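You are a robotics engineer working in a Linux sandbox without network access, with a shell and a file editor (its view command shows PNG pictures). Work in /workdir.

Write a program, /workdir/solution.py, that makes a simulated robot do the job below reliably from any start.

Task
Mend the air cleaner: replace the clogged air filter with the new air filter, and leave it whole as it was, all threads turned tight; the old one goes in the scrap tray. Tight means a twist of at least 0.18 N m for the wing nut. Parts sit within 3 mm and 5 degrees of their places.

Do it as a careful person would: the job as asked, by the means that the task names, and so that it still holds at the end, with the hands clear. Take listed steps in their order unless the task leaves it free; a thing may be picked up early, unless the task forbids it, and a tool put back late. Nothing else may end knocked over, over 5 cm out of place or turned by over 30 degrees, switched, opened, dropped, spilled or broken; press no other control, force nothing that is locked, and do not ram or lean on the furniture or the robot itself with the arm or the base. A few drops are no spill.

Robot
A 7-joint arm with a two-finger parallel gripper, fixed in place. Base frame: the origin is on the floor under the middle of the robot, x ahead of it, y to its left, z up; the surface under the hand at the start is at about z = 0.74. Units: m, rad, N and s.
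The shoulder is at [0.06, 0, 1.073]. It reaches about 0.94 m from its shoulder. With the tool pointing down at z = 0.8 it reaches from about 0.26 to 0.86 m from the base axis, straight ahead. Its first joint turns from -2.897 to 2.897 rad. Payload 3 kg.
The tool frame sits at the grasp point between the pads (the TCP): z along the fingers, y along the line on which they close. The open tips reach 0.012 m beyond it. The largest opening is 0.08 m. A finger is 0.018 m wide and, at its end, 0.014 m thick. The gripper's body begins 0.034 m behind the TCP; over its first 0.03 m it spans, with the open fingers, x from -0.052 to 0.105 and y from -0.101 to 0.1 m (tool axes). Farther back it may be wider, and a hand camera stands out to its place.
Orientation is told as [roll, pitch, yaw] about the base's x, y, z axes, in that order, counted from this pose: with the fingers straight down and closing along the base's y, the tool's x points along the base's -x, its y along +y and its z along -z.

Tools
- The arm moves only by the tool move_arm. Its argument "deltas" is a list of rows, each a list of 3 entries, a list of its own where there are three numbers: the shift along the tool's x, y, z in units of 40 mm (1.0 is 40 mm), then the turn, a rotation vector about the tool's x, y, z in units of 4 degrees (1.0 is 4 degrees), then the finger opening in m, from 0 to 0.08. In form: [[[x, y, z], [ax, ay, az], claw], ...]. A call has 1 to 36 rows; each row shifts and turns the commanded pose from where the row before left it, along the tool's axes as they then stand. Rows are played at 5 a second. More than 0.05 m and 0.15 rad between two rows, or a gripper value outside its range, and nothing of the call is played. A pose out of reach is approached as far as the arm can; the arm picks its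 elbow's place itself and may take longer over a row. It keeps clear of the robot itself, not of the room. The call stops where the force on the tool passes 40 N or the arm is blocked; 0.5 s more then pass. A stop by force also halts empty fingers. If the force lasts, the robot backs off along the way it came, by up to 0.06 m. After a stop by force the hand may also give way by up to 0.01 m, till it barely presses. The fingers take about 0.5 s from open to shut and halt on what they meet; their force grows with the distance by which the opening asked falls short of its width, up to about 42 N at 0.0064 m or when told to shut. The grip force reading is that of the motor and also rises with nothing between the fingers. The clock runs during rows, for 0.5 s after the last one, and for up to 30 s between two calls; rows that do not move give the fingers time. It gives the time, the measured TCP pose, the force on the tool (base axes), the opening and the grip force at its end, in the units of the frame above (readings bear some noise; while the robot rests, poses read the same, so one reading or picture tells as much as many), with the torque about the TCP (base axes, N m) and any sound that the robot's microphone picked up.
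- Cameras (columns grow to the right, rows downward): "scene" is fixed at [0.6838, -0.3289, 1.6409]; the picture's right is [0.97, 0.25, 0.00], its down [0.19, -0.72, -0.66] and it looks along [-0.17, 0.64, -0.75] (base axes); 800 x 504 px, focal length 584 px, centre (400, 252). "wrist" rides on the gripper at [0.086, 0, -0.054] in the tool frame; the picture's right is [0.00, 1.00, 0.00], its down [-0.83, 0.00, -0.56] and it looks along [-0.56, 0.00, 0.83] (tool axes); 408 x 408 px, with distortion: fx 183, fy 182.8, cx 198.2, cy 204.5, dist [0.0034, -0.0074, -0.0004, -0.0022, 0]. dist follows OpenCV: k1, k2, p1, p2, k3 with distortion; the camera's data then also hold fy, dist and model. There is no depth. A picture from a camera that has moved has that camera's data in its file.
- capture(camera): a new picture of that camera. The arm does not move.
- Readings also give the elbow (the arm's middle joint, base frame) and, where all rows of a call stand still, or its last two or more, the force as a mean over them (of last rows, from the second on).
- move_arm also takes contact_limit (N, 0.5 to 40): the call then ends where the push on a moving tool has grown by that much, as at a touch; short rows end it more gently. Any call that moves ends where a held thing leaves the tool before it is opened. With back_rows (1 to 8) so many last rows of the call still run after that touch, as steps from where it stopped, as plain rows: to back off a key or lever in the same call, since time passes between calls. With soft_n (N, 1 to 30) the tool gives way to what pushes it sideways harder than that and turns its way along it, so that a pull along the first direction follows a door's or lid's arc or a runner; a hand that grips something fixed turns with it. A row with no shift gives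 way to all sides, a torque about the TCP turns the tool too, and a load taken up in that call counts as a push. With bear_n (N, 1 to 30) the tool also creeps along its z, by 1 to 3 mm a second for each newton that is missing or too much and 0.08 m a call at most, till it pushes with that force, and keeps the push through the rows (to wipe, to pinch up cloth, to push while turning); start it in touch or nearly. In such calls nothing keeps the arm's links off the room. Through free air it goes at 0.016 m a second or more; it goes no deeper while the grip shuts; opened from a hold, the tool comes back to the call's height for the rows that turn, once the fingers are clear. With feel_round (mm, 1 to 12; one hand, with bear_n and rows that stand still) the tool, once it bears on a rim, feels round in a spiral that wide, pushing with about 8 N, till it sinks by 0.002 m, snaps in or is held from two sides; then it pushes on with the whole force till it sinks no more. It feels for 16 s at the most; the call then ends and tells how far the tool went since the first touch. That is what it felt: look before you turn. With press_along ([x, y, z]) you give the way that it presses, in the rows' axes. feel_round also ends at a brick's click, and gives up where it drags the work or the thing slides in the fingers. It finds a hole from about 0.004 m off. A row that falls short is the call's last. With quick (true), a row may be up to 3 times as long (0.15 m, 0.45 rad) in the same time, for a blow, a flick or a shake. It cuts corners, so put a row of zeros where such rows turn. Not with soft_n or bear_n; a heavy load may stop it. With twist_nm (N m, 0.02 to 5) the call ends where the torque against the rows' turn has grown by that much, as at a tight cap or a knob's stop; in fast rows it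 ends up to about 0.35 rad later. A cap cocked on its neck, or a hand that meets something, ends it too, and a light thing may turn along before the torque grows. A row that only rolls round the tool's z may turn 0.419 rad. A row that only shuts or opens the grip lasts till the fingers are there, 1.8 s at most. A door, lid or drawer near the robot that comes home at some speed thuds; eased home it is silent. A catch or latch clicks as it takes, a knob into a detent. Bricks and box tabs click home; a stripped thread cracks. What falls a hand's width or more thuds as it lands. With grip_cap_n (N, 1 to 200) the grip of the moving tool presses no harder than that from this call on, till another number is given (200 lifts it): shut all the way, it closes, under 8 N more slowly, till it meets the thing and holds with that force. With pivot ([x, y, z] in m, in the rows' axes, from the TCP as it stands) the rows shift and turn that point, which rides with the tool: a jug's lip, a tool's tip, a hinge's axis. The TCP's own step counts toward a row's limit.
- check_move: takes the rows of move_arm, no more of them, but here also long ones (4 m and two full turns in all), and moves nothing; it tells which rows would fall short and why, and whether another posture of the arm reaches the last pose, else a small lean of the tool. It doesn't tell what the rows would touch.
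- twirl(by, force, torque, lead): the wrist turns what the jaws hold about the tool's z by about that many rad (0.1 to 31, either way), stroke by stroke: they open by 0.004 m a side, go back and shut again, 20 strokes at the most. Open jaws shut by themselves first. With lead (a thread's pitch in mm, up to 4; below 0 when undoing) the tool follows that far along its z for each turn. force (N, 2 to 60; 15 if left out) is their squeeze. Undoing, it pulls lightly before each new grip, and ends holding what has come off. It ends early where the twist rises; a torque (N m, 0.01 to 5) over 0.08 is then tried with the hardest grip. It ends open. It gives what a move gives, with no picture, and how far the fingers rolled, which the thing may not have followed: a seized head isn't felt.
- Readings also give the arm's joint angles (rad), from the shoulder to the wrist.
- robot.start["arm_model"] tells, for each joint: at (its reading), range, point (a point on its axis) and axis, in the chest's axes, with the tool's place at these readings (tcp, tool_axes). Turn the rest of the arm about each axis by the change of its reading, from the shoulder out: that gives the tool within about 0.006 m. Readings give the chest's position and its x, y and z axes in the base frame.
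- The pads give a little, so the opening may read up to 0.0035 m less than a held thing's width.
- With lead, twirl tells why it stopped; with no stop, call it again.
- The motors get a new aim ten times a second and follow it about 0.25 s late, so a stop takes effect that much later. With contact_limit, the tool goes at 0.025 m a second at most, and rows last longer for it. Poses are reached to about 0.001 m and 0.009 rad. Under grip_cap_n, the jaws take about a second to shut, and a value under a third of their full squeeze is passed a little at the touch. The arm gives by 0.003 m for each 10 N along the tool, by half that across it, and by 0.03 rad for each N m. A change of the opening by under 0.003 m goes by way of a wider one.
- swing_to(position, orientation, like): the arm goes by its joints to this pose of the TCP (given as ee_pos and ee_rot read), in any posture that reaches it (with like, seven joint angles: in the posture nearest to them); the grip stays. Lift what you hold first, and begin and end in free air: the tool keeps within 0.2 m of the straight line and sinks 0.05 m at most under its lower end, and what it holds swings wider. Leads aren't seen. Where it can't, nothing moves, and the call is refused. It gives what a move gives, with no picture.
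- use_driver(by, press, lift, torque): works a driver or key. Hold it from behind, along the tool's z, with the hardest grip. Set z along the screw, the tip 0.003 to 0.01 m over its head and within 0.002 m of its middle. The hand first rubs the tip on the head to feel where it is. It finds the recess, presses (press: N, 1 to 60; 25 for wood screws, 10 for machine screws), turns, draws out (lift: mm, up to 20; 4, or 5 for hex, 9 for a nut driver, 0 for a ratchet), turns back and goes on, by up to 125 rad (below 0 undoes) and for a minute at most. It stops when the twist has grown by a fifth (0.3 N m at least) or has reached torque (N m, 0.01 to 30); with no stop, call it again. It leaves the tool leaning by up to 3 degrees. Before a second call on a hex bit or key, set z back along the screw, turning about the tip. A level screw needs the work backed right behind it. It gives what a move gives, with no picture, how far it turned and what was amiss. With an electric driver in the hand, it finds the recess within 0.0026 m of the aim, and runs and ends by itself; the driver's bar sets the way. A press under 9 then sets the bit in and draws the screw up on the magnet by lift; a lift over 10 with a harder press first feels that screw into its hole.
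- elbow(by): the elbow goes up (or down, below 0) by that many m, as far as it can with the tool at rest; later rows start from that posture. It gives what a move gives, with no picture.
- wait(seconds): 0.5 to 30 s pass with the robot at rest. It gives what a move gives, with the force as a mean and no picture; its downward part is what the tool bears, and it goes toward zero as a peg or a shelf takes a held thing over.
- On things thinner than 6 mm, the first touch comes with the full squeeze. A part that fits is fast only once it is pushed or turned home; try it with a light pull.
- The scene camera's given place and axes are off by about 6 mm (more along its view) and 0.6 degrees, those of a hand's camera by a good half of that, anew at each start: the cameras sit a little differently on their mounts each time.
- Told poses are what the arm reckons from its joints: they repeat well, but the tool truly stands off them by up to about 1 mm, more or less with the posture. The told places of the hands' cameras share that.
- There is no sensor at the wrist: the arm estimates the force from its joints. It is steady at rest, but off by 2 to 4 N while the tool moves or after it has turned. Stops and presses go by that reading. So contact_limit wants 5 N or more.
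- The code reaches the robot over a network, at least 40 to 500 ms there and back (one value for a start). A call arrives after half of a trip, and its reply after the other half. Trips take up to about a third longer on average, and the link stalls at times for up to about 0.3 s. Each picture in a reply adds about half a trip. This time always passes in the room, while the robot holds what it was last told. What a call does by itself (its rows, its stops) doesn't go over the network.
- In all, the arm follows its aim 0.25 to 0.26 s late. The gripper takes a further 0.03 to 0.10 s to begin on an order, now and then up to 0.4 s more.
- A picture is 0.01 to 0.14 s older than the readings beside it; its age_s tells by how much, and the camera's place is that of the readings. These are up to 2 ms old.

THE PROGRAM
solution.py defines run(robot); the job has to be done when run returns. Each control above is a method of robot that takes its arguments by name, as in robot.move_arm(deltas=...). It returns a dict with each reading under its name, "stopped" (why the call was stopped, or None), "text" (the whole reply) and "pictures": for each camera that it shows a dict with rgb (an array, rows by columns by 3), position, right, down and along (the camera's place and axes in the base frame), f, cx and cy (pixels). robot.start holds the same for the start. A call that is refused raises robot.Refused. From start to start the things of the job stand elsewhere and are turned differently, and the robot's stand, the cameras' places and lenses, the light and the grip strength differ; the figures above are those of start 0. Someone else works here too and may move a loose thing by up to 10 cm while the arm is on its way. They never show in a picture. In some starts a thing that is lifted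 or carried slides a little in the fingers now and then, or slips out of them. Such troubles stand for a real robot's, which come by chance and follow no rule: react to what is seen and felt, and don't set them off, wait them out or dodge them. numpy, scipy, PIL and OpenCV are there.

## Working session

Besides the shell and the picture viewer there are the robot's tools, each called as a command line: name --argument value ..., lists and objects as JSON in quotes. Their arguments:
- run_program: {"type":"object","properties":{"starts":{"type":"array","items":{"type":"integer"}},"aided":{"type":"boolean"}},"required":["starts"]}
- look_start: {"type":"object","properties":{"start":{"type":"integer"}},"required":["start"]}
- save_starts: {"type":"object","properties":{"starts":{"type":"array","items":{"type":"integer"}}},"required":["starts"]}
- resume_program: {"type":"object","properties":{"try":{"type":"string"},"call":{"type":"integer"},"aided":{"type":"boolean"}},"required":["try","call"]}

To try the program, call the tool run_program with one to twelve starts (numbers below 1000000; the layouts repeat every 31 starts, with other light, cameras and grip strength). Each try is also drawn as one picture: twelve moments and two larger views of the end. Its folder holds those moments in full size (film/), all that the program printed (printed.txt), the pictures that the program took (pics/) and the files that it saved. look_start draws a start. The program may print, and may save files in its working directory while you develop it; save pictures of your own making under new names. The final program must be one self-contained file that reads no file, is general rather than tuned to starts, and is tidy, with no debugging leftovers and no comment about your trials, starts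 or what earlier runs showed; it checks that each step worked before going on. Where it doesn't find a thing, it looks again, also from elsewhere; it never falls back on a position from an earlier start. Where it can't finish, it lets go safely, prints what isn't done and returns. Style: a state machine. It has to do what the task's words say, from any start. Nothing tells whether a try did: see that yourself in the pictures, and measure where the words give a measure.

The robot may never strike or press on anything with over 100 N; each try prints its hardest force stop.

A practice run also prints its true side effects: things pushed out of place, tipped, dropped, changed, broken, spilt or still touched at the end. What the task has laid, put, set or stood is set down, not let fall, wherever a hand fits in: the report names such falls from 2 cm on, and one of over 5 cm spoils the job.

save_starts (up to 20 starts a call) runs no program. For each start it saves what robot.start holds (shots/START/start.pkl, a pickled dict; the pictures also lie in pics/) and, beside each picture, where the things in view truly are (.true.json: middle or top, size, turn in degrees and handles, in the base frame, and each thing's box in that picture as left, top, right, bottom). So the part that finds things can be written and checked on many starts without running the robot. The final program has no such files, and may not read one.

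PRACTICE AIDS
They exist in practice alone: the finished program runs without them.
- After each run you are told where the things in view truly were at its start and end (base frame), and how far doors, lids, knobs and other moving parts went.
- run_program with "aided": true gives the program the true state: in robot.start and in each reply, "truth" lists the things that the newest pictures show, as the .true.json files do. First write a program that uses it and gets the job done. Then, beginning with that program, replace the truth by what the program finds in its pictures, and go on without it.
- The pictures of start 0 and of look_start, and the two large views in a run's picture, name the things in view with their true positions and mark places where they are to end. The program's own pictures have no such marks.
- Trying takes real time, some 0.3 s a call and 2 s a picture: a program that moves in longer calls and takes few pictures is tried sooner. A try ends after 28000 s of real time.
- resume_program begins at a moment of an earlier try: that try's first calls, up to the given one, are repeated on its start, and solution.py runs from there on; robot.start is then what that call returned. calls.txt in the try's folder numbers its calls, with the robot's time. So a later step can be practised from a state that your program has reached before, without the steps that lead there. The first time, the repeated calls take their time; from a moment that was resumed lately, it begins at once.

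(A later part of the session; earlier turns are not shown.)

View /workdir/dev/a.png

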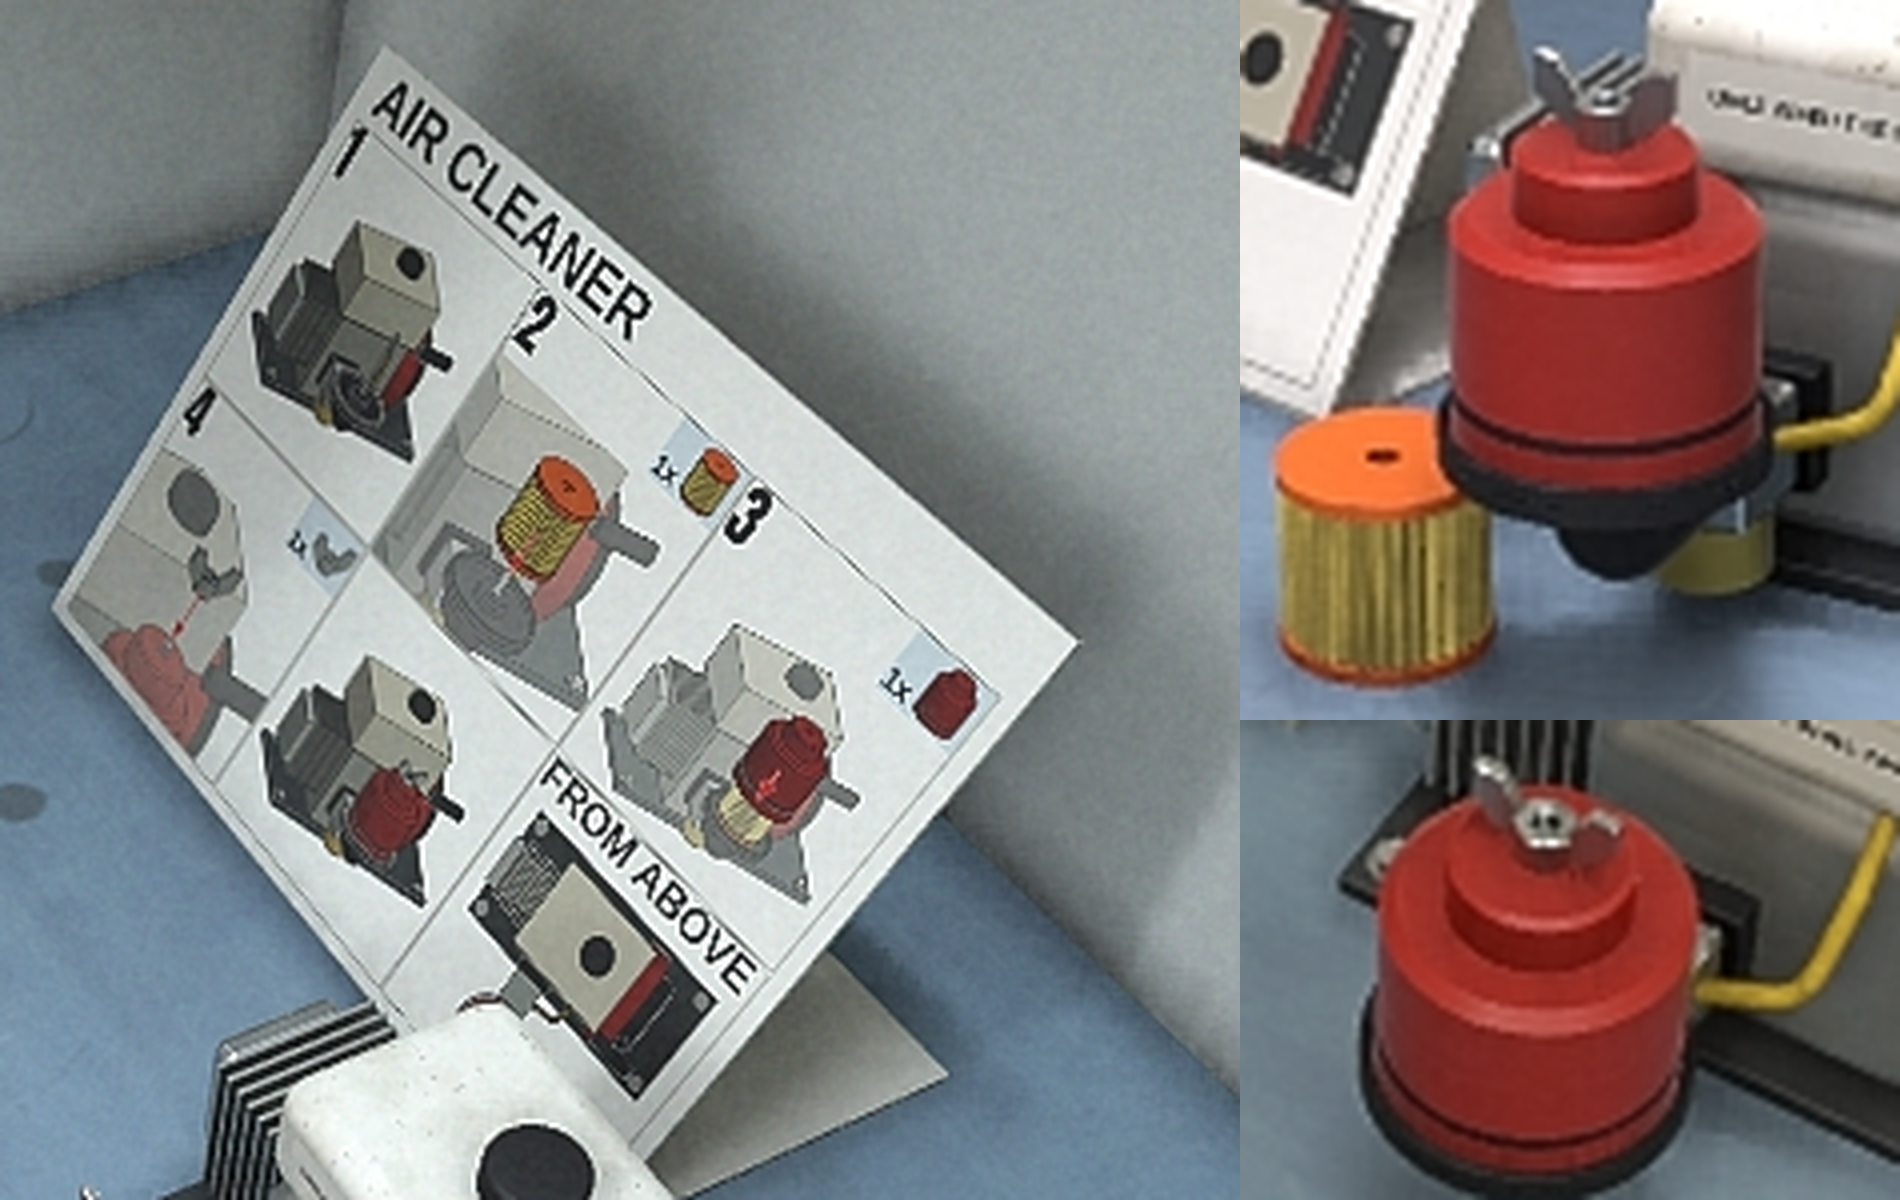

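View /workdir/dev/b.png

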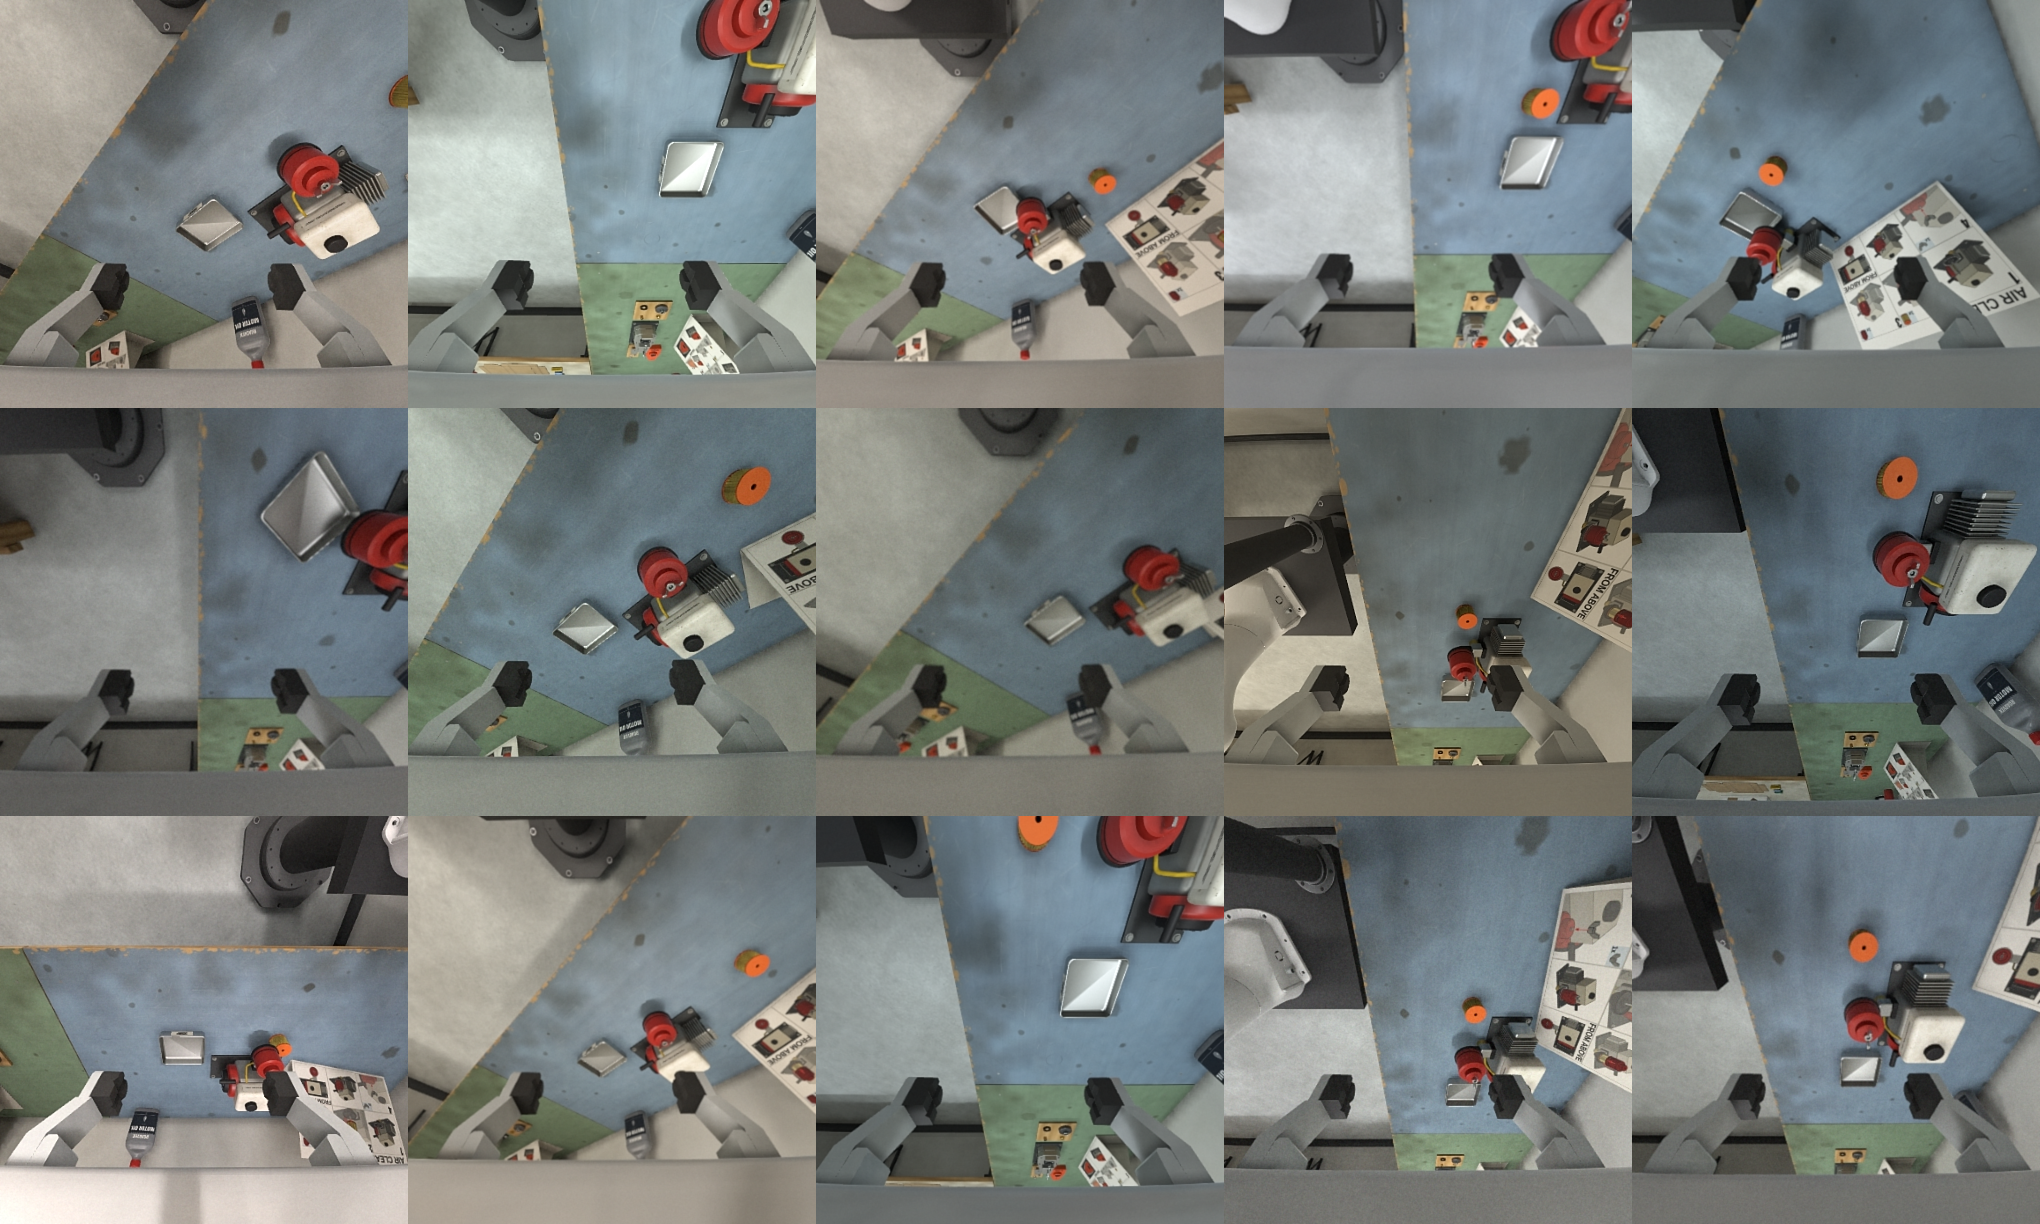

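```bash
cd /workdir; python3 - <<'E'
import pickle,json,numpy as np
from scipy.spatial.transform import Rotation as Ro
np.set_printoptions(precision=4,suppress=True,linewidth=200)
for s in range(31):
    d=pickle.load(open(f'shots/{s}/start.pkl','rb'))
    R=Ro.from_euler('xyz',d['ee_rot']).as_matrix()@np.diag([-1,1,-1])
    w=d['pictures']['wrist']
    T={}
    for c in ('scene','wrist'):
        for t in json.load(open(f'shots/{s}/pics/000_{c}.true.json'))['things']: T[t['name']]=t
    c=np.array(T['air cleaner cover']['centre']);E=Ro.from_euler('z',T['air cleaner cover']['yaw'],degrees=True).as_matrix()
    print(s,R.T@(w['position']-d['ee_pos']),R.T@w['along'],w['f'],w['cx'],w['cy'],w['dist'],w['rgb'].shape,'filt',(E.T@(T['new air filter']['centre']-c))[:2],'tray',(E.T@(T['scrap']['top']-c))[:2] if 'scrap' in T else None, T['scrap']['yaw']-T['air cleaner cover']['yaw'] if 'scrap' in T else None,'robot',(E.T@(-c))[:2])
E
cat > dev/lib0.py <<'E'
import numpy as np, pickle
from scipy.spatial.transform import Rotation as Ro
np.set_printoptions(precision=4,suppress=True,linewidth=200)
R0=np.diag([-1.,1,-1])
def Rof(rpy): return Ro.from_euler('xyz',rpy).as_matrix()@R0
def Rdown(yaw): return Rof([0,0,yaw])
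class Arm:
    def __init__(s,robot):
        s.r=robot; s.last=robot.start; s.claw=0.08; s.log=[]
    def note(s,tag,o,full=False):
        s.last=o
        if full: print(tag,o['text'])
        else:
            extra=[l for l in o['text'].split('\n') if l.split(':')[0] not in ('t','ee_pos','ee_rot','ft_force','moment','gripper_width','grip_force','joint angles','elbow','chest position','chest axes')]
            print(tag,o['t'],o['ee_pos'],o['ee_rot'],'F',o['ft_force'],'M',o['moment'],'w',o['gripper_width'],o['grip_force'],'q7',o['joint angles'][6],o['stopped'],extra)
        return o
    @property
    def p(s): return np.array(s.last['ee_pos'])
    @property
    def R(s): return Rof(s.last['ee_rot'])
    def go(s,p,R=None,claw=None,step=0.04,rstep=0.14,tag='go',full=False,**kw):
        if claw is not None: s.claw=claw
        p0,Ra=s.p,s.R
        if R is None: R=Ra
        rv=Ro.from_matrix(Ra.T@R).as_rotvec()
        n=int(max(1,np.ceil(np.linalg.norm(np.array(p)-p0)/step),np.ceil(np.linalg.norm(rv)/rstep)))
        rows=[];Rc=Ra
        for i in range(n):
            rows.append([list(Rc.T@(np.array(p)-p0)/n/0.04),list(np.degrees(rv/n)/4),s.claw]);Rc=Rc@Ro.from_rotvec(rv/n).as_matrix()
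        rows=[[[float(x) for x in a],[float(x) for x in b],float(c)] for a,b,c in rows]
        for i in range(0,n,36):
            o=s.note(f'{tag} {np.array(p)}',s.r.move_arm(deltas=rows[i:i+36],**kw),full)
            if o['stopped']: break
        return o
    def grip(s,claw,n=1,**kw):
        s.claw=claw
        return s.note('grip',s.r.move_arm(deltas=[[[0,0,0],[0,0,0],claw]]*n,**kw))
    def cap(s,cam='wrist',tag=''):
        o=s.r.capture(camera=cam); s.log.append((tag,cam,o,{k:v for k,v in s.last.items() if k!='pictures'}))
        pickle.dump(s.log,open('log.pkl','wb'))
        print('cap',len(s.log)-1,tag,[(t['name'],t.get('centre'),t.get('yaw'),t.get('tilt')) for t in o.get('truth',[])])
        return o
def truth(o,n):
    for t in o['truth']:
        if t['name']==n: return t
E
cat dev/lib0.py > solution.py; cat >> solution.py <<'E'
def run(robot):
    a=Arm(robot)
    print(robot.start['truth'])
    t=truth(robot.start,'wing nut'); c=np.array(t['centre']); yaw=np.radians(t['yaw'])
    o=a.go([c[0],c[1],1.05],Rdown(yaw+np.pi/2),full=True); print(o.keys(),o['pictures'].keys())
    o=a.cap(); print(o.keys(),o['text'])
    a.go([c[0],c[1],0.96],Rdown(yaw+np.pi/2)); a.cap()
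    a.go([c[0],c[1],0.94],Rdown(yaw+np.pi-0.01)); a.cap()
    a.go([c[0],c[1],0.94],Rdown(yaw+np.pi/2)); a.cap(); a.cap('scene')
    a.go([c[0],c[1],0.94],Rdown(yaw)); a.cap()
    a.go([c[0],c[1],0.94],Rdown(yaw),claw=0.03); 
    a.go([c[0],c[1],0.907],Rdown(yaw),step=0.01); a.cap(); a.cap('scene')
    a.grip(0,grip_cap_n=15); a.cap()
    a.note('wait',robot.wait(seconds=0.5),True)
    a.note('twirl',robot.twirl(by=-6.28,force=30,torque=1.0,lead=-1.0),True); a.cap(); a.cap('scene')
    a.note('twirl',robot.twirl(by=-31,force=20,lead=-1.0),True); a.cap(); a.cap('scene')
E
```

```text
0 [ 0.0858 -0.     -0.0542] [-0.5613 -0.0003  0.8276] 183.0 198.2 204.5 [ 0.0034 -0.0074 -0.0004 -0.0022  0.    ] (408, 408, 3) filt [-0.2305  0.0566] tray [0.2595 0.0247] 0.0 robot [-0.1874 -0.5777]
1 [ 0.0863 -0.0003 -0.0539] [-0.5636 -0.0011  0.8261] 183.0 198.2 204.5 [ 0.0034 -0.0074 -0.0004 -0.0022  0.    ] (408, 408, 3) filt [-0.16  -0.088] tray [0.26  0.025] 0.0 robot [-0.237 -0.578]
2 [ 0.0873 -0.0002 -0.0543] [-0.5621  0.0004  0.8271] 183.0 198.2 204.5 [ 0.0034 -0.0074 -0.0004 -0.0022  0.    ] (408, 408, 3) filt [-0.1888  0.094 ] tray [ 0.0863 -0.0255] -99.0 robot [-0.1867 -0.5784]
3 [ 0.0863 -0.0005 -0.0541] [-0.5623 -0.0002  0.8269] 183.0 198.2 204.5 [ 0.0034 -0.0074 -0.0004 -0.0022  0.    ] (408, 408, 3) filt [0.112 0.   ] tray [0.26  0.025] 0.0 robot [-0.137 -0.578]
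4 [ 0.0871 -0.0003 -0.0543] [-0.5629  0.0002  0.8265] 183.0 198.2 204.5 [ 0.0034 -0.0074 -0.0004 -0.0022  0.    ] (408, 408, 3) filt [-0.1534 -0.1025] tray [ 0.0226 -0.0608] 183.0 robot [-0.2871 -0.5784]
5 [ 0.0861  0.0006 -0.0545] [-0.561  -0.0012  0.8278] 183.0 198.2 204.5 [ 0.0034 -0.0074 -0.0004 -0.0022  0.    ] (408, 408, 3) filt [-0.217  0.092] tray [-0.026 -0.088] -130.0 robot [-0.287 -0.678]
6 [ 0.0872  0.0005 -0.0541] [-0.5628 -0.0014  0.8266] 183.0 198.2 204.5 [ 0.0034 -0.0074 -0.0004 -0.0022  0.    ] (408, 408, 3) filt [-0.2044  0.0106] tray [0.2595 0.0247] 0.0 robot [-0.1372 -0.6279]
7 [ 0.0868 -0.0009 -0.0544] [-0.5628 -0.0005  0.8266] 183.0 198.2 204.5 [ 0.0034 -0.0074 -0.0004 -0.0022  0.    ] (408, 408, 3) filt [-0.3083  0.0014] tray [0.2595 0.0247] 0.0 robot [-0.1372 -0.5784]
8 [ 0.0871  0.0001 -0.0539] [-0.5628  0.0005  0.8266] 183.0 198.2 204.5 [ 0.0034 -0.0074 -0.0004 -0.0022  0.    ] (408, 408, 3) filt [-0.123  0.011] tray [0.26  0.025] 0.0 robot [-0.187 -0.578]
9 [ 0.0871  0.0002 -0.0543] [-0.562  -0.0001  0.8272] 183.0 198.2 204.5 [ 0.0034 -0.0074 -0.0004 -0.0022  0.    ] (408, 408, 3) filt [-0.117 -0.009] tray [0.26  0.025] 0.0 robot [-0.187 -0.528]
10 [ 0.0873 -0.0002 -0.0543] [-0.5631 -0.0012  0.8264] 183.0 198.2 204.5 [ 0.0034 -0.0074 -0.0004 -0.0022  0.    ] (408, 408, 3) filt [-0.066  0.003] tray [0.26  0.025] 0.0 robot [-0.237 -0.578]
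11 [ 0.0874  0.0003 -0.054 ] [-0.5624 -0.0016  0.8269] 183.0 198.2 204.5 [ 0.0034 -0.0074 -0.0004 -0.0022  0.    ] (408, 408, 3) filt [-0.2821  0.053 ] tray [0.2595 0.0247] 0.0 robot [-0.2376 -0.6279]
12 [ 0.0866  0.0004 -0.0542] [-0.5621  0.0019  0.8271] 183.0 198.2 204.5 [ 0.0034 -0.0074 -0.0004 -0.0022  0.    ] (408, 408, 3) filt [-0.014 -0.121] tray [0.26  0.025] 0.0 robot [-0.137 -0.628]
13 [ 0.0866  0.0008 -0.0542] [-0.5617  0.0009  0.8273] 183.0 198.2 204.5 [ 0.0034 -0.0074 -0.0004 -0.0022  0.    ] (408, 408, 3) filt [-0.138  0.005] tray [0.26  0.025] 0.0 robot [-0.287 -0.528]
14 [ 0.0859  0.     -0.0542] [-0.5613 -0.0003  0.8276] 183.0 198.2 204.5 [ 0.0034 -0.0074 -0.0004 -0.0022  0.    ] (408, 408, 3) filt [-0.141 -0.006] tray [0.26  0.025] 0.0 robot [-0.187 -0.578]
15 [ 0.087   0.0007 -0.0539] [-0.5634  0.0007  0.8262] 183.0 198.2 204.5 [ 0.0034 -0.0074 -0.0004 -0.0022  0.    ] (408, 408, 3) filt [-0.1725  0.0028] tray [0.2595 0.0247] 0.0 robot [-0.1372 -0.6279]
16 [ 0.0868  0.0006 -0.0541] [-0.5609 -0.0004  0.8279] 183.0 198.2 204.5 [ 0.0034 -0.0074 -0.0004 -0.0022  0.    ] (408, 408, 3) filt [-0.033 -0.18 ] tray [0.26  0.025] 0.0 robot [-0.187 -0.528]
17 [ 0.087   0.0007 -0.0542] [-0.5619  0.0008  0.8271] 183.0 198.2 204.5 [ 0.0034 -0.0074 -0.0004 -0.0022  0.    ] (408, 408, 3) filt [-0.2595  0.0926] tray [0.2595 0.0247] 0.0 robot [-0.1874 -0.6781]
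18 [ 0.0868  0.0004 -0.0542] [-0.5631 -0.0003  0.8264] 183.0 198.2 204.5 [ 0.0034 -0.0074 -0.0004 -0.0022  0.    ] (408, 408, 3) filt [-0.143 -0.023] tray [0.26  0.025] 0.0 robot [-0.187 -0.528]
19 [ 0.0863 -0.0004 -0.0543] [-0.5621  0.      0.8271] 183.0 198.2 204.5 [ 0.0034 -0.0074 -0.0004 -0.0022  0.    ] (408, 408, 3) filt [-0.103 -0.044] tray [0.26  0.025] 0.0 robot [-0.137 -0.578]
20 [ 0.086   0.0004 -0.0541] [-0.5611 -0.0015  0.8278] 183.0 198.2 204.5 [ 0.0034 -0.0074 -0.0004 -0.0022  0.    ] (408, 408, 3) filt [-0.129 -0.03 ] tray [ 0.037 -0.092] -22.0 robot [-0.237 -0.678]
21 [ 0.0865 -0.0006 -0.0541] [-0.5622 -0.001   0.827 ] 183.0 198.2 204.5 [ 0.0034 -0.0074 -0.0004 -0.0022  0.    ] (408, 408, 3) filt [-0.2524 -0.0898] tray [-0.0332 -0.0615] 135.0 robot [-0.2871 -0.5784]
22 [ 0.087   0.0006 -0.0542] [-0.5622 -0.0008  0.827 ] 183.0 198.2 204.5 [ 0.0034 -0.0074 -0.0004 -0.0022  0.    ] (408, 408, 3) filt [-0.125  0.002] tray [0.26  0.025] 0.0 robot [-0.237 -0.628]
23 [ 0.087  -0.0001 -0.054 ] [-0.5623 -0.0009  0.8269] 183.0 198.2 204.5 [ 0.0034 -0.0074 -0.0004 -0.0022  0.    ] (408, 408, 3) filt [-0.0658 -0.0064] tray [ 0.0976 -0.0113] 196.0 robot [-0.1372 -0.5784]
24 [ 0.0874  0.0001 -0.054 ] [-0.563  -0.0022  0.8266] 183.0 198.2 204.5 [ 0.0034 -0.0074 -0.0004 -0.0022  0.    ] (408, 408, 3) filt [ 0.055 -0.145] tray [0.26  0.025] 0.0 robot [-0.237 -0.628]
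25 [ 0.0863 -0.0006 -0.054 ] [-0.5629 -0.0002  0.8265] 183.0 198.2 204.5 [ 0.0034 -0.0074 -0.0004 -0.0022  0.    ] (408, 408, 3) filt [-0.3415  0.0643] tray [0.2595 0.0247] 0.0 robot [-0.2871 -0.5784]
26 [ 0.0866  0.0006 -0.0539] [-0.563  -0.0005  0.8265] 183.0 198.2 204.5 [ 0.0034 -0.0074 -0.0004 -0.0022  0.    ] (408, 408, 3) filt [-0.1683  0.0156] tray [0.2595 0.0247] 0.0 robot [-0.1372 -0.5784]
27 [ 0.086  -0.0005 -0.0543] [-0.562  -0.0002  0.8271] 183.0 198.2 204.5 [ 0.0034 -0.0074 -0.0004 -0.0022  0.    ] (408, 408, 3) filt [-0.248 -0.019] tray [0.26  0.025] 0.0 robot [-0.237 -0.578]
28 [ 0.0873 -0.0003 -0.0542] [-0.5619  0.0009  0.8272] 183.0 198.2 204.5 [ 0.0034 -0.0074 -0.0004 -0.0022  0.    ] (408, 408, 3) filt [-0.222  -0.0481] tray [0.2595 0.0247] 0.0 robot [-0.1372 -0.6279]
29 [ 0.087  -0.0004 -0.0538] [-0.5614  0.0011  0.8275] 183.0 198.2 204.5 [ 0.0034 -0.0074 -0.0004 -0.0022  0.    ] (408, 408, 3) filt [-0.2234  0.0368] tray [0.2595 0.0247] 0.0 robot [-0.1874 -0.6781]
30 [ 0.0872 -0.0008 -0.0543] [-0.5628 -0.0009  0.8265] 183.0 198.2 204.5 [ 0.0034 -0.0074 -0.0004 -0.0022  0.    ] (408, 408, 3) filt [-0.004 -0.131] tray [0.26  0.025] 0.0 robot [-0.187 -0.628]
```

run_program --starts '[0]' --aided true

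```text
start 0: the program ran to its end; ended at 131 s after 24 calls; force stops 0; side effects: none; picture: runs/003_start0/film.png
truly, at the start (base frame, m): new air filter middle [0.418, 0.479, 0.766], turned -134.0 degrees; air cleaner cover middle [0.541, 0.276, 0.853], turned -45.0 degrees; wing nut middle [0.541, 0.276, 0.902], turned -45.0 degrees; scrap top [0.742, 0.11, 0.744], turned -45.0 degrees; scrap tray middle [0.742, 0.11, 0.756], turned -45.0 degrees
truly, at the end (base frame, m): new air filter middle [0.418, 0.479, 0.766], turned -134.0 degrees; air cleaner cover middle [0.541, 0.276, 0.854], turned -45.0 degrees; wing nut middle [0.541, 0.276, 0.904], turned -104.0 degrees; scrap top [0.742, 0.11, 0.744], turned -45.0 degrees; scrap tray middle [0.742, 0.11, 0.756], turned -45.0 degrees
low a turn about the tool's z of: [0.873, -5.585]"]
cap 8  [('air cleaner cover', [0.541, 0.276, 0.853], -45.0, 0), ('wing nut', [0.541, 0.276, 0.902], -45.0, 0), ('scrap', None, -45.0, None), ('scrap tray', [0.742, 0.11, 0.756], -45.0, 0)]
wait t: 20.0
ee_pos: [0.5414, 0.276, 0.9069]
ee_rot: [0.0, -0.004, -0.78]
ft_force: [-0.8, -1.4, 2.0]
mean force: [-0.79, -1.68, 1.98]
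moment: [0.56, 0.08, -0.1]
gripper_width: 0.0127
grip_force: 13.5
joint angles: [0.496, 0.255, 0.026, 2.199, -0.014, 0.686, 1.312]
elbow: [0.1992, 0.0779, 1.358]
chest position: [0.0002, -0.0001, 1.073]
chest axes: [[1.0, 0.0, 0.0], [0.0, 1.0, 0.0], [0.0, 0.0, 1.0]]
twirl t: 48.9
ee_pos: [0.5415, 0.2757, 0.9082]
ee_rot: [-0.001, 0.002, 2.351]
ft_force: [2.5, 0.2, -1.8]
mean force: [2.1, 0.07, -1.82]
moment: [-0.87, 0.26, 0.12]
gripper_width: 0.0413
grip_force: 0.1
joint angles: [0.03, 0.286, 0.492, 2.196, -0.211, 0.702, -1.684]
elbow: [0.2181, 0.0438, 1.3562]
chest position: [0.0002, -0.0001, 1.073]
chest axes: [[1.0, 0.0, 0.0], [0.0, 1.0, 0.0], [0.0, 0.0, 1.0]]
fingers rolled: -6.283
strokes: 3
cap 9  [('new air filter', [0.418, 0.479, 0.766], -134.0, 0), ('air cleaner cover', [0.541, 0.276, 0.854], -45.0, 0), ('wing nut', [0.541, 0.276, 0.903], -73.0, 0), ('scrap', None, -45.0, None), ('scrap tray', [0.742, 0.11, 0.756], -45.0, 0)]
cap 10  [('new air filter', [0.418, 0.479, 0.766], -134.0, 0), ('air cleaner cover', [0.541, 0.276, 0.854], -45.0, 0), ('wing nut', [0.541, 0.276, 0.903], -73.0, 0), ('scrap', None, -45.0, None), ('scrap tray', [0.742, 0.11, 0.756], -45.0, 0)]
twirl t: 130.3
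ee_pos: [0.5419, 0.2755, 0.9122]
ee_rot: [-0.005, 0.005, -1.82]
ft_force: [1.3, -0.4, -2.1]
mean force: [0.69, -0.36, -2.41]
moment: [-0.8, 0.14, 0.18]
gripper_width: 0.0435
grip_force: 0.0
joint angles: [-0.358, 0.386, 0.887, 2.182, -0.428, 0.756, -3.649]
elbow: [0.2391, 0.001, 1.346]
chest position: [0.0002, -0.0001, 1.073]
chest axes: [[1.0, 0.0, 0.0], [0.0, 1.0, 0.0], [0.0, 0.0, 1.0]]
fingers rolled: -17.802
strokes: 7
cap 11  [('new air filter', [0.418, 0.479, 0.766], -134.0, 0), ('air cleaner cover', [0.541, 0.276, 0.854], -45.0, 0), ('wing nut', [0.541, 0.276, 0.904], -104.0, 0), ('scrap', None, -45.0, None), ('scrap tray', [0.742, 0.11, 0.756], -45.0, 0)]
cap 12  [('new air filter', [0.418, 0.479, 0.766], -134.0, 0), ('air cleaner cover', [0.541, 0.276, 0.854], -45.0, 0), ('wing nut', [0.541, 0.276, 0.904], -104.0, 0), ('scrap', None, -45.0, None), ('scrap tray', [0.742, 0.11, 0.756], -45.0, 0)]
```

```bash
cd /workdir/runs/003_start0; ls . pics film; cat printed.txt | cut -c1-700; cat calls.txt | cut -c1-200
```

```text
.:
calls.txt
film
film.png
log.pkl
pics
printed.txt
solution.py

film:
00_0s.png
01_7s.png
02_10s.png
03_10s.png
04_16s.png
05_17s.png
06_49s.png
07_49s.png
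08_130s.png
09_130s.png
10_131s.png
11_131s.png

pics:
000_scene.json
000_scene.png
000_wrist.json
000_wrist.png
002_wrist.json
002_wrist.png
004_wrist.json
004_wrist.png
007_wrist.json
007_wrist.png
009_wrist.json
009_wrist.png
010_scene.json
010_scene.png
012_wrist.json
012_wrist.png
016_wrist.json
016_wrist.png
017_scene.json
017_scene.png
019_wrist.json
019_wrist.png
023_wrist.json
023_wrist.png
024_scene.json
024_scene.png
027_wrist.json
027_wrist.png
028_scene.json
028_scene.png
[{'name': 'new air filter', 'centre': [0.418, 0.479, 0.766], 'size': [0.056, 0.056, 0.052], 'yaw': -134.0, 'tilt': 0, 'foot_top_z': [0.74, 0.792]}, {'name': 'air cleaner cover', 'centre': [0.541, 0.276, 0.853], 'size': [0.076, 0.074, 0.077], 'yaw': -45.0, 'tilt': 0, 'foot_top_z': [0.815, 0.892]}, {'name': 'wing nut', 'centre': [0.541, 0.276, 0.902], 'size': [0.038, 0.013, 0.021], 'yaw': -45.0, 'tilt': 0, 'foot_top_z': [0.892, 0.913]}, {'name': 'scrap', 'top': [0.742, 0.11, 0.744], 'size': [0.144, 0.124], 'yaw': -45.0}, {'name': 'scrap tray', 'centre': [0.742, 0.11, 0.756], 'size': [0.15, 0.13, 0.032], 'yaw': -45.0, 'tilt': 0, 'foot_top_z': [0.74, 0.772]}]
go [0.541 0.276 1.05 ] t: 1.8
ee_pos: [0.541, 0.2766, 1.05]
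ee_rot: [-0.002, 0.004, 0.784]
ft_force: [0.8, 0.1, -0.2]
moment: [-0.47, 0.13, 0.07]
gripper_width: 0.08
grip_force: 0.0
joint angles: [0.358, 0.044, 0.168, 2.07, -0.012, 1.031, -0.253]
elbow: [0.1438, 0.0459, 1.3852]
joints allow a turn about the tool's z of: [2.269, -3.316]
chest position: [0.0002, 0.0, 1.073]
chest axes: [[1.0, 0.0, 0.0], [0.0, 1.0, -0.0001], [0.0, 0.0001, 1.0]]
dict_keys(['stopped', 'text', 't', 'ee_pos', 'ee_rot', 'ft_force', 'moment', 'gripper_width', 'grip_force', 'joint angles', 'elbow', "joints allow a turn about the tool's z of", 'chest position', 'chest axes', 'truth', 'pictures']) dict_keys([])
cap 0  [('new air filter', [0.418, 0.479, 0.766], -134.0, 0), ('air cleaner cover', [0.541, 0.276, 0.853], -45.0, 0), ('wing nut', [0.541, 0.276, 0.902], -45.0, 0), ('scrap', None, -45.0, None), ('scrap tray', [0.742, 0.11, 0.756], -45.0, 0)]
dict_keys(['stopped', 'text', 'taken', 'truth', 'pictures']) taken
go [0.541 0.276 0.96 ] 3.2 [0.5409, 0.2756, 0.9599] [0.001, -0.007, 0.789] F [1.4, 0.1, -1.1] M [-0.28, 0.21, 0.09] w 0.08 0.0 q7 -0.246 None ["joints allow a turn about the tool's z of: [2.269, -3.491]"]
cap 1  [('new air filter', [0.418, 0.479, 0.766], -134.0, 0), ('air cleaner cover', [0.541, 0.276, 0.853], -45.0, 0), ('wing nut', [0.541, 0.276, 0.902], -45.0, 0), ('scrap', None, -45.0, None), ('scrap tray', [0.742, 0.11, 0.756], -45.0, 0)]
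go [0.541 0.276 0.94 ] 6.5 [0.5409, 0.2757, 0.9391] [0.002, 0.0, 2.351] F [0.9, 0.6, -3.1] M [-1.0, 0.01, 0.07] w 0.08 0.0 q7 -1.766 None ["joints allow a turn about the tool's z of: [3.84, -1.92]"]
cap 2  [('new air filter', [0.418, 0.479, 0.766], -134.0, 0), ('air cleaner cover', [0.541, 0.276, 0.853], -45.0, 0), ('wing nut', [0.541, 0.276, 0.902], -45.0, 0), ('scrap', None, -45.0, None), ('scrap tray', [0.742, 0.11, 0.756], -45.0, 0)]
go [0.541 0.276 0.94 ] 9.8 [0.5406, 0.2761, 0.9405] [0.002, 0.004, 0.773] F [0.1, -1.9, -0.3] M [-0.11, 0.03, 0.08] w 0.08 0.2 q7 -0.222 None ["joints allow a turn about the tool's z of: [2.269, -3.491]"]
cap 3  [('new air filter', [0.418, 0.479, 0.766], -134.0, 0), ('air cleaner cover', [0.541, 0.276, 0.853], -45.0, 0), ('wing nut', [0.541, 0.276, 0.902], -45.0, 0), ('scrap', None, -45.0, None), ('scrap tray', [0.742, 0.11, 0.756], -45.0, 0)]
cap 4  [('new air filter', [0.418, 0.479, 0.766], -134.0, 0), ('air cleaner cover', [0.541, 0.276, 0.853], -45.0, 0), ('wing nut', [0.541, 0.276, 0.902], -45.0, 0), ('scrap', None, -45.0, None), ('scrap tray', [0.742, 0.11, 0.756], -45.0, 0)]
go [0.541 0.276 0.94 ] 13.3 [0.541, 0.276, 0.9406] [0.002, -0.003, -0.778] F [-1.8, -5.2, 2.0] M [0.96, -0.14, -0.1] w 0.08 0.2 q7 1.309 None ["joints allow a turn about the tool's z of: [0.698, -5.061]"]
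cap 5  [('new air filter', [0.418, 0.479, 0.766], -134.0, 0), ('air cleaner cover', [0.541, 0.276, 0.853], -45.0, 0), ('wing nut', [0.541, 0.276, 0.902], -45.0, 0), ('scrap', None, -45.0, None), ('scrap tray', [0.742, 0.11, 0.756], -45.0, 0)]
go [0.541 0.276 0.94 ] 14.8 [0.541, 0.2758, 0.9406] [0.005, 0.003, -0.789] F [-0.5, -2.5, 3.0] M [0.72, 0.04, -0.03] w 0.03 0.1 q7 1.307 None ["joints allow a turn about the tool's z of: [0.698, -5.061]"]
go [0.541 0.276 0.907] 16.3 [0.5414, 0.276, 0.9068] [0.0, -0.003, -0.789] F [0.9, -3.7, 1.8] M [0.71, 0.23, 0.1] w 0.03 0.1 q7 1.319 None ["joints allow a turn about the tool's z of: [0.873, -5.585]"]
cap 6  [('new air filter', [0.418, 0.479, 0.766], -134.0, 0), ('air cleaner cover', [0.541, 0.276, 0.853], -45.0, 0), ('wing nut', [0.541, 0.276, 0.902], -45.0, 0), ('scrap', None, -45.0, None), ('scrap tray', [0.742, 0.11, 0.756], -45.0, 0)]
cap 7  [('air cleaner cover', [0.541, 0.276, 0.853], -45.0, 0), ('wing nut', [0.541, 0.276, 0.902], -45.0, 0), ('scrap', None, -45.0, None), ('scrap tray', [0.742, 0.11, 0.756], -45.0, 0)]
grip 18.7 [0.5414, 0.276, 0.9069] [0.0, -0.004, -0.78] F [-0.5, -2.0, 1.8] M [0.65, 0.04, -0.06] w 0.0127 12.9 q7 1.312 None ['mean force: [-0.65, -2.73, 1.96]', "joints allow a turn about the tool's z of: [0.873, -5.585]"]
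cap 8  [('air cleaner cover', [0.541, 0.276, 0.853], -45.0, 0), ('wing nut', [0.541, 0.276, 0.902], -45.0, 0), ('scrap', None, -45.0, None), ('scrap tray', [0.742, 0.11, 0.756], -45.0, 0)]
wait t: 20.0
ee_pos: [0.5414, 0.276, 0.9069]
ee_rot: [0.0, -0.004, -0.78]
ft_force: [-0.8, -1.4, 2.0]
mean force: [-0.79, -1.68, 1.98]
moment: [0.56, 0.08, -0.1]
gripper_width: 0.0127
grip_force: 13.5
joint angles: [0.496, 0.255, 0.026, 2.199, -0.014, 0.686, 1.312]
elbow: [0.1992, 0.0779, 1.358]
chest position: [0.0002, -0.0001, 1.073]
chest axes: [[1.0, 0.0, 0.0], [0.0, 1.0, 0.0], [0.0, 0.0, 1.0]]
twirl t: 48.9
ee_pos: [0.5415, 0.2757, 0.9082]
ee_rot: [-0.001, 0.002, 2.351]
ft_force: [2.5, 0.2, -1.8]
mean force: [2.1, 0.07, -1.82]
moment: [-0.87, 0.26, 0.12]
gripper_width: 0.0413
grip_force: 0.1
joint angles: [0.03, 0.286, 0.492, 2.196, -0.211, 0.702, -1.684]
elbow: [0.2181, 0.0438, 1.3562]
chest position: [0.0002, -0.0001, 1.073]
chest axes: [[1.0, 0.0, 0.0], [0.0, 1.0, 0.0], [0.0, 0.0, 1.0]]
fingers rolled: -6.283
strokes: 3
cap 9  [('new air filter', [0.418, 0.479, 0.766], -134.0, 0), ('air cleaner cover', [0.541, 0.276, 0.854], -45.0, 0), ('wing nut', [0.541, 0.276, 0.903], -73.0, 0), ('scrap', None, -45.0, None), ('scrap tray', [0.742, 0.11, 0.756], -45.0, 0)]
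cap 10  [('new air filter', [0.418, 0.479, 0.766], -134.0, 0), ('air cleaner cover', [0.541, 0.276, 0.854], -45.0, 0), ('wing nut', [0.541, 0.276, 0.903], -73.0, 0), ('scrap', None, -45.0, None), ('scrap tray', [0.742, 0.11, 0.756], -45.0, 0)]
twirl t: 130.3
ee_pos: [0.5419, 0.2755, 0.9122]
ee_rot: [-0.005, 0.005, -1.82]
ft_force: [1.3, -0.4, -2.1]
mean force: [0.69, -0.36, -2.41]
moment: [-0.8, 0.14, 0.18]
gripper_width: 0.0435
grip_force: 0.0
joint angles: [-0.358, 0.386, 0.887, 2.182, -0.428, 0.756, -3.649]
elbow: [0.2391, 0.001, 1.346]
chest position: [0.0002, -0.0001, 1.073]
chest axes: [[1.0, 0.0, 0.0], [0.0, 1.0, 0.0], [0.0, 0.0, 1.0]]
fingers rolled: -17.802
strokes: 7
cap 11  [('new air filter', [0.418, 0.479, 0.766], -134.0, 0), ('air cleaner cover', [0.541, 0.276, 0.854], -45.0, 0), ('wing nut', [0.541, 0.276, 0.904], -104.0, 0), ('scrap', None, -45.0, None), ('scrap tray', [0.742, 0.11, 0.756], -45.0, 0)]
cap 12  [('new air filter', [0.418, 0.479, 0.766], -134.0, 0), ('air cleaner cover', [0.541, 0.276, 0.854], -45.0, 0), ('wing nut', [0.541, 0.276, 0.904], -104.0, 0), ('scrap', None, -45.0, None), ('scrap tray', [0.742, 0.11, 0.756], -45.0, 0)]
1 1.8 s move_arm
2 1.9 s capture
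3 3.2 s move_arm
4 3.3 s capture
5 6.5 s move_arm
6 6.7 s capture
7 9.8 s move_arm
8 9.9 s capture
9 10.1 s capture
10 13.3 s move_arm
11 13.4 s capture
12 14.8 s move_arm
13 16.3 s move_arm
14 16.4 s capture
15 16.6 s capture
16 18.7 s move_arm
17 18.8 s capture
18 20.0 s wait
19 48.9 s twirl
20 49.0 s capture
21 49.2 s capture
22 130.3 s twirl
23 130.4 s capture
24 130.6 s capture
```

View /workdir/runs/003_start0/film.png

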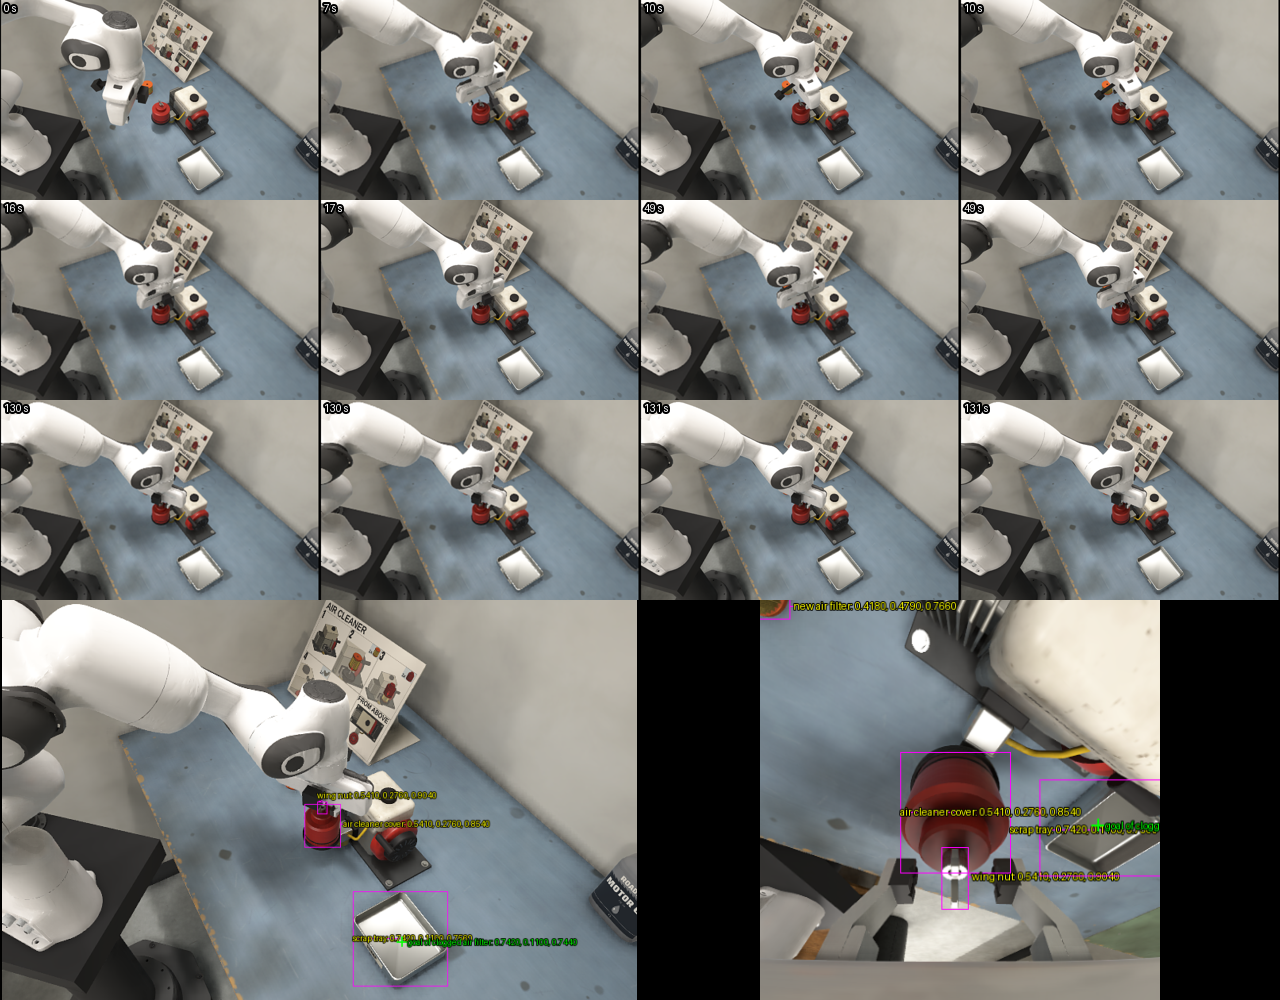

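```bash
cd /workdir; cat > dev/mont.py <<'E'
import sys,glob
from PIL import Image,ImageDraw
# mont.py out scale cols crop(l,t,r,b or -) files...
out,sc,cols,crop=sys.argv[1],float(sys.argv[2]),int(sys.argv[3]),sys.argv[4]
ims=[]
for f in sys.argv[5:]:
    i=Image.open(f).convert('RGB')
    if crop!='-': i=i.crop(tuple(map(int,crop.split(','))))
    i=i.resize((int(i.width*sc),int(i.height*sc)),Image.BICUBIC)
    ImageDraw.Draw(i).text((3,3),'/'.join(f.split('/')[-3:]),fill=(255,255,0))
    ims.append(i)
w=max(i.width for i in ims);h=max(i.height for i in ims)
M=Image.new('RGB',(w*cols,h*((len(ims)+cols-1)//cols)))
for k,i in enumerate(ims): M.paste(i,(k%cols*w,k//cols*h))
M.save(out)
E
python3 dev/mont.py dev/a.png 1.6 3 - runs/003_start0/pics/0{02,04,07,09,12,16,19,23,27}_wrist.png
```

```text
(no output)
```

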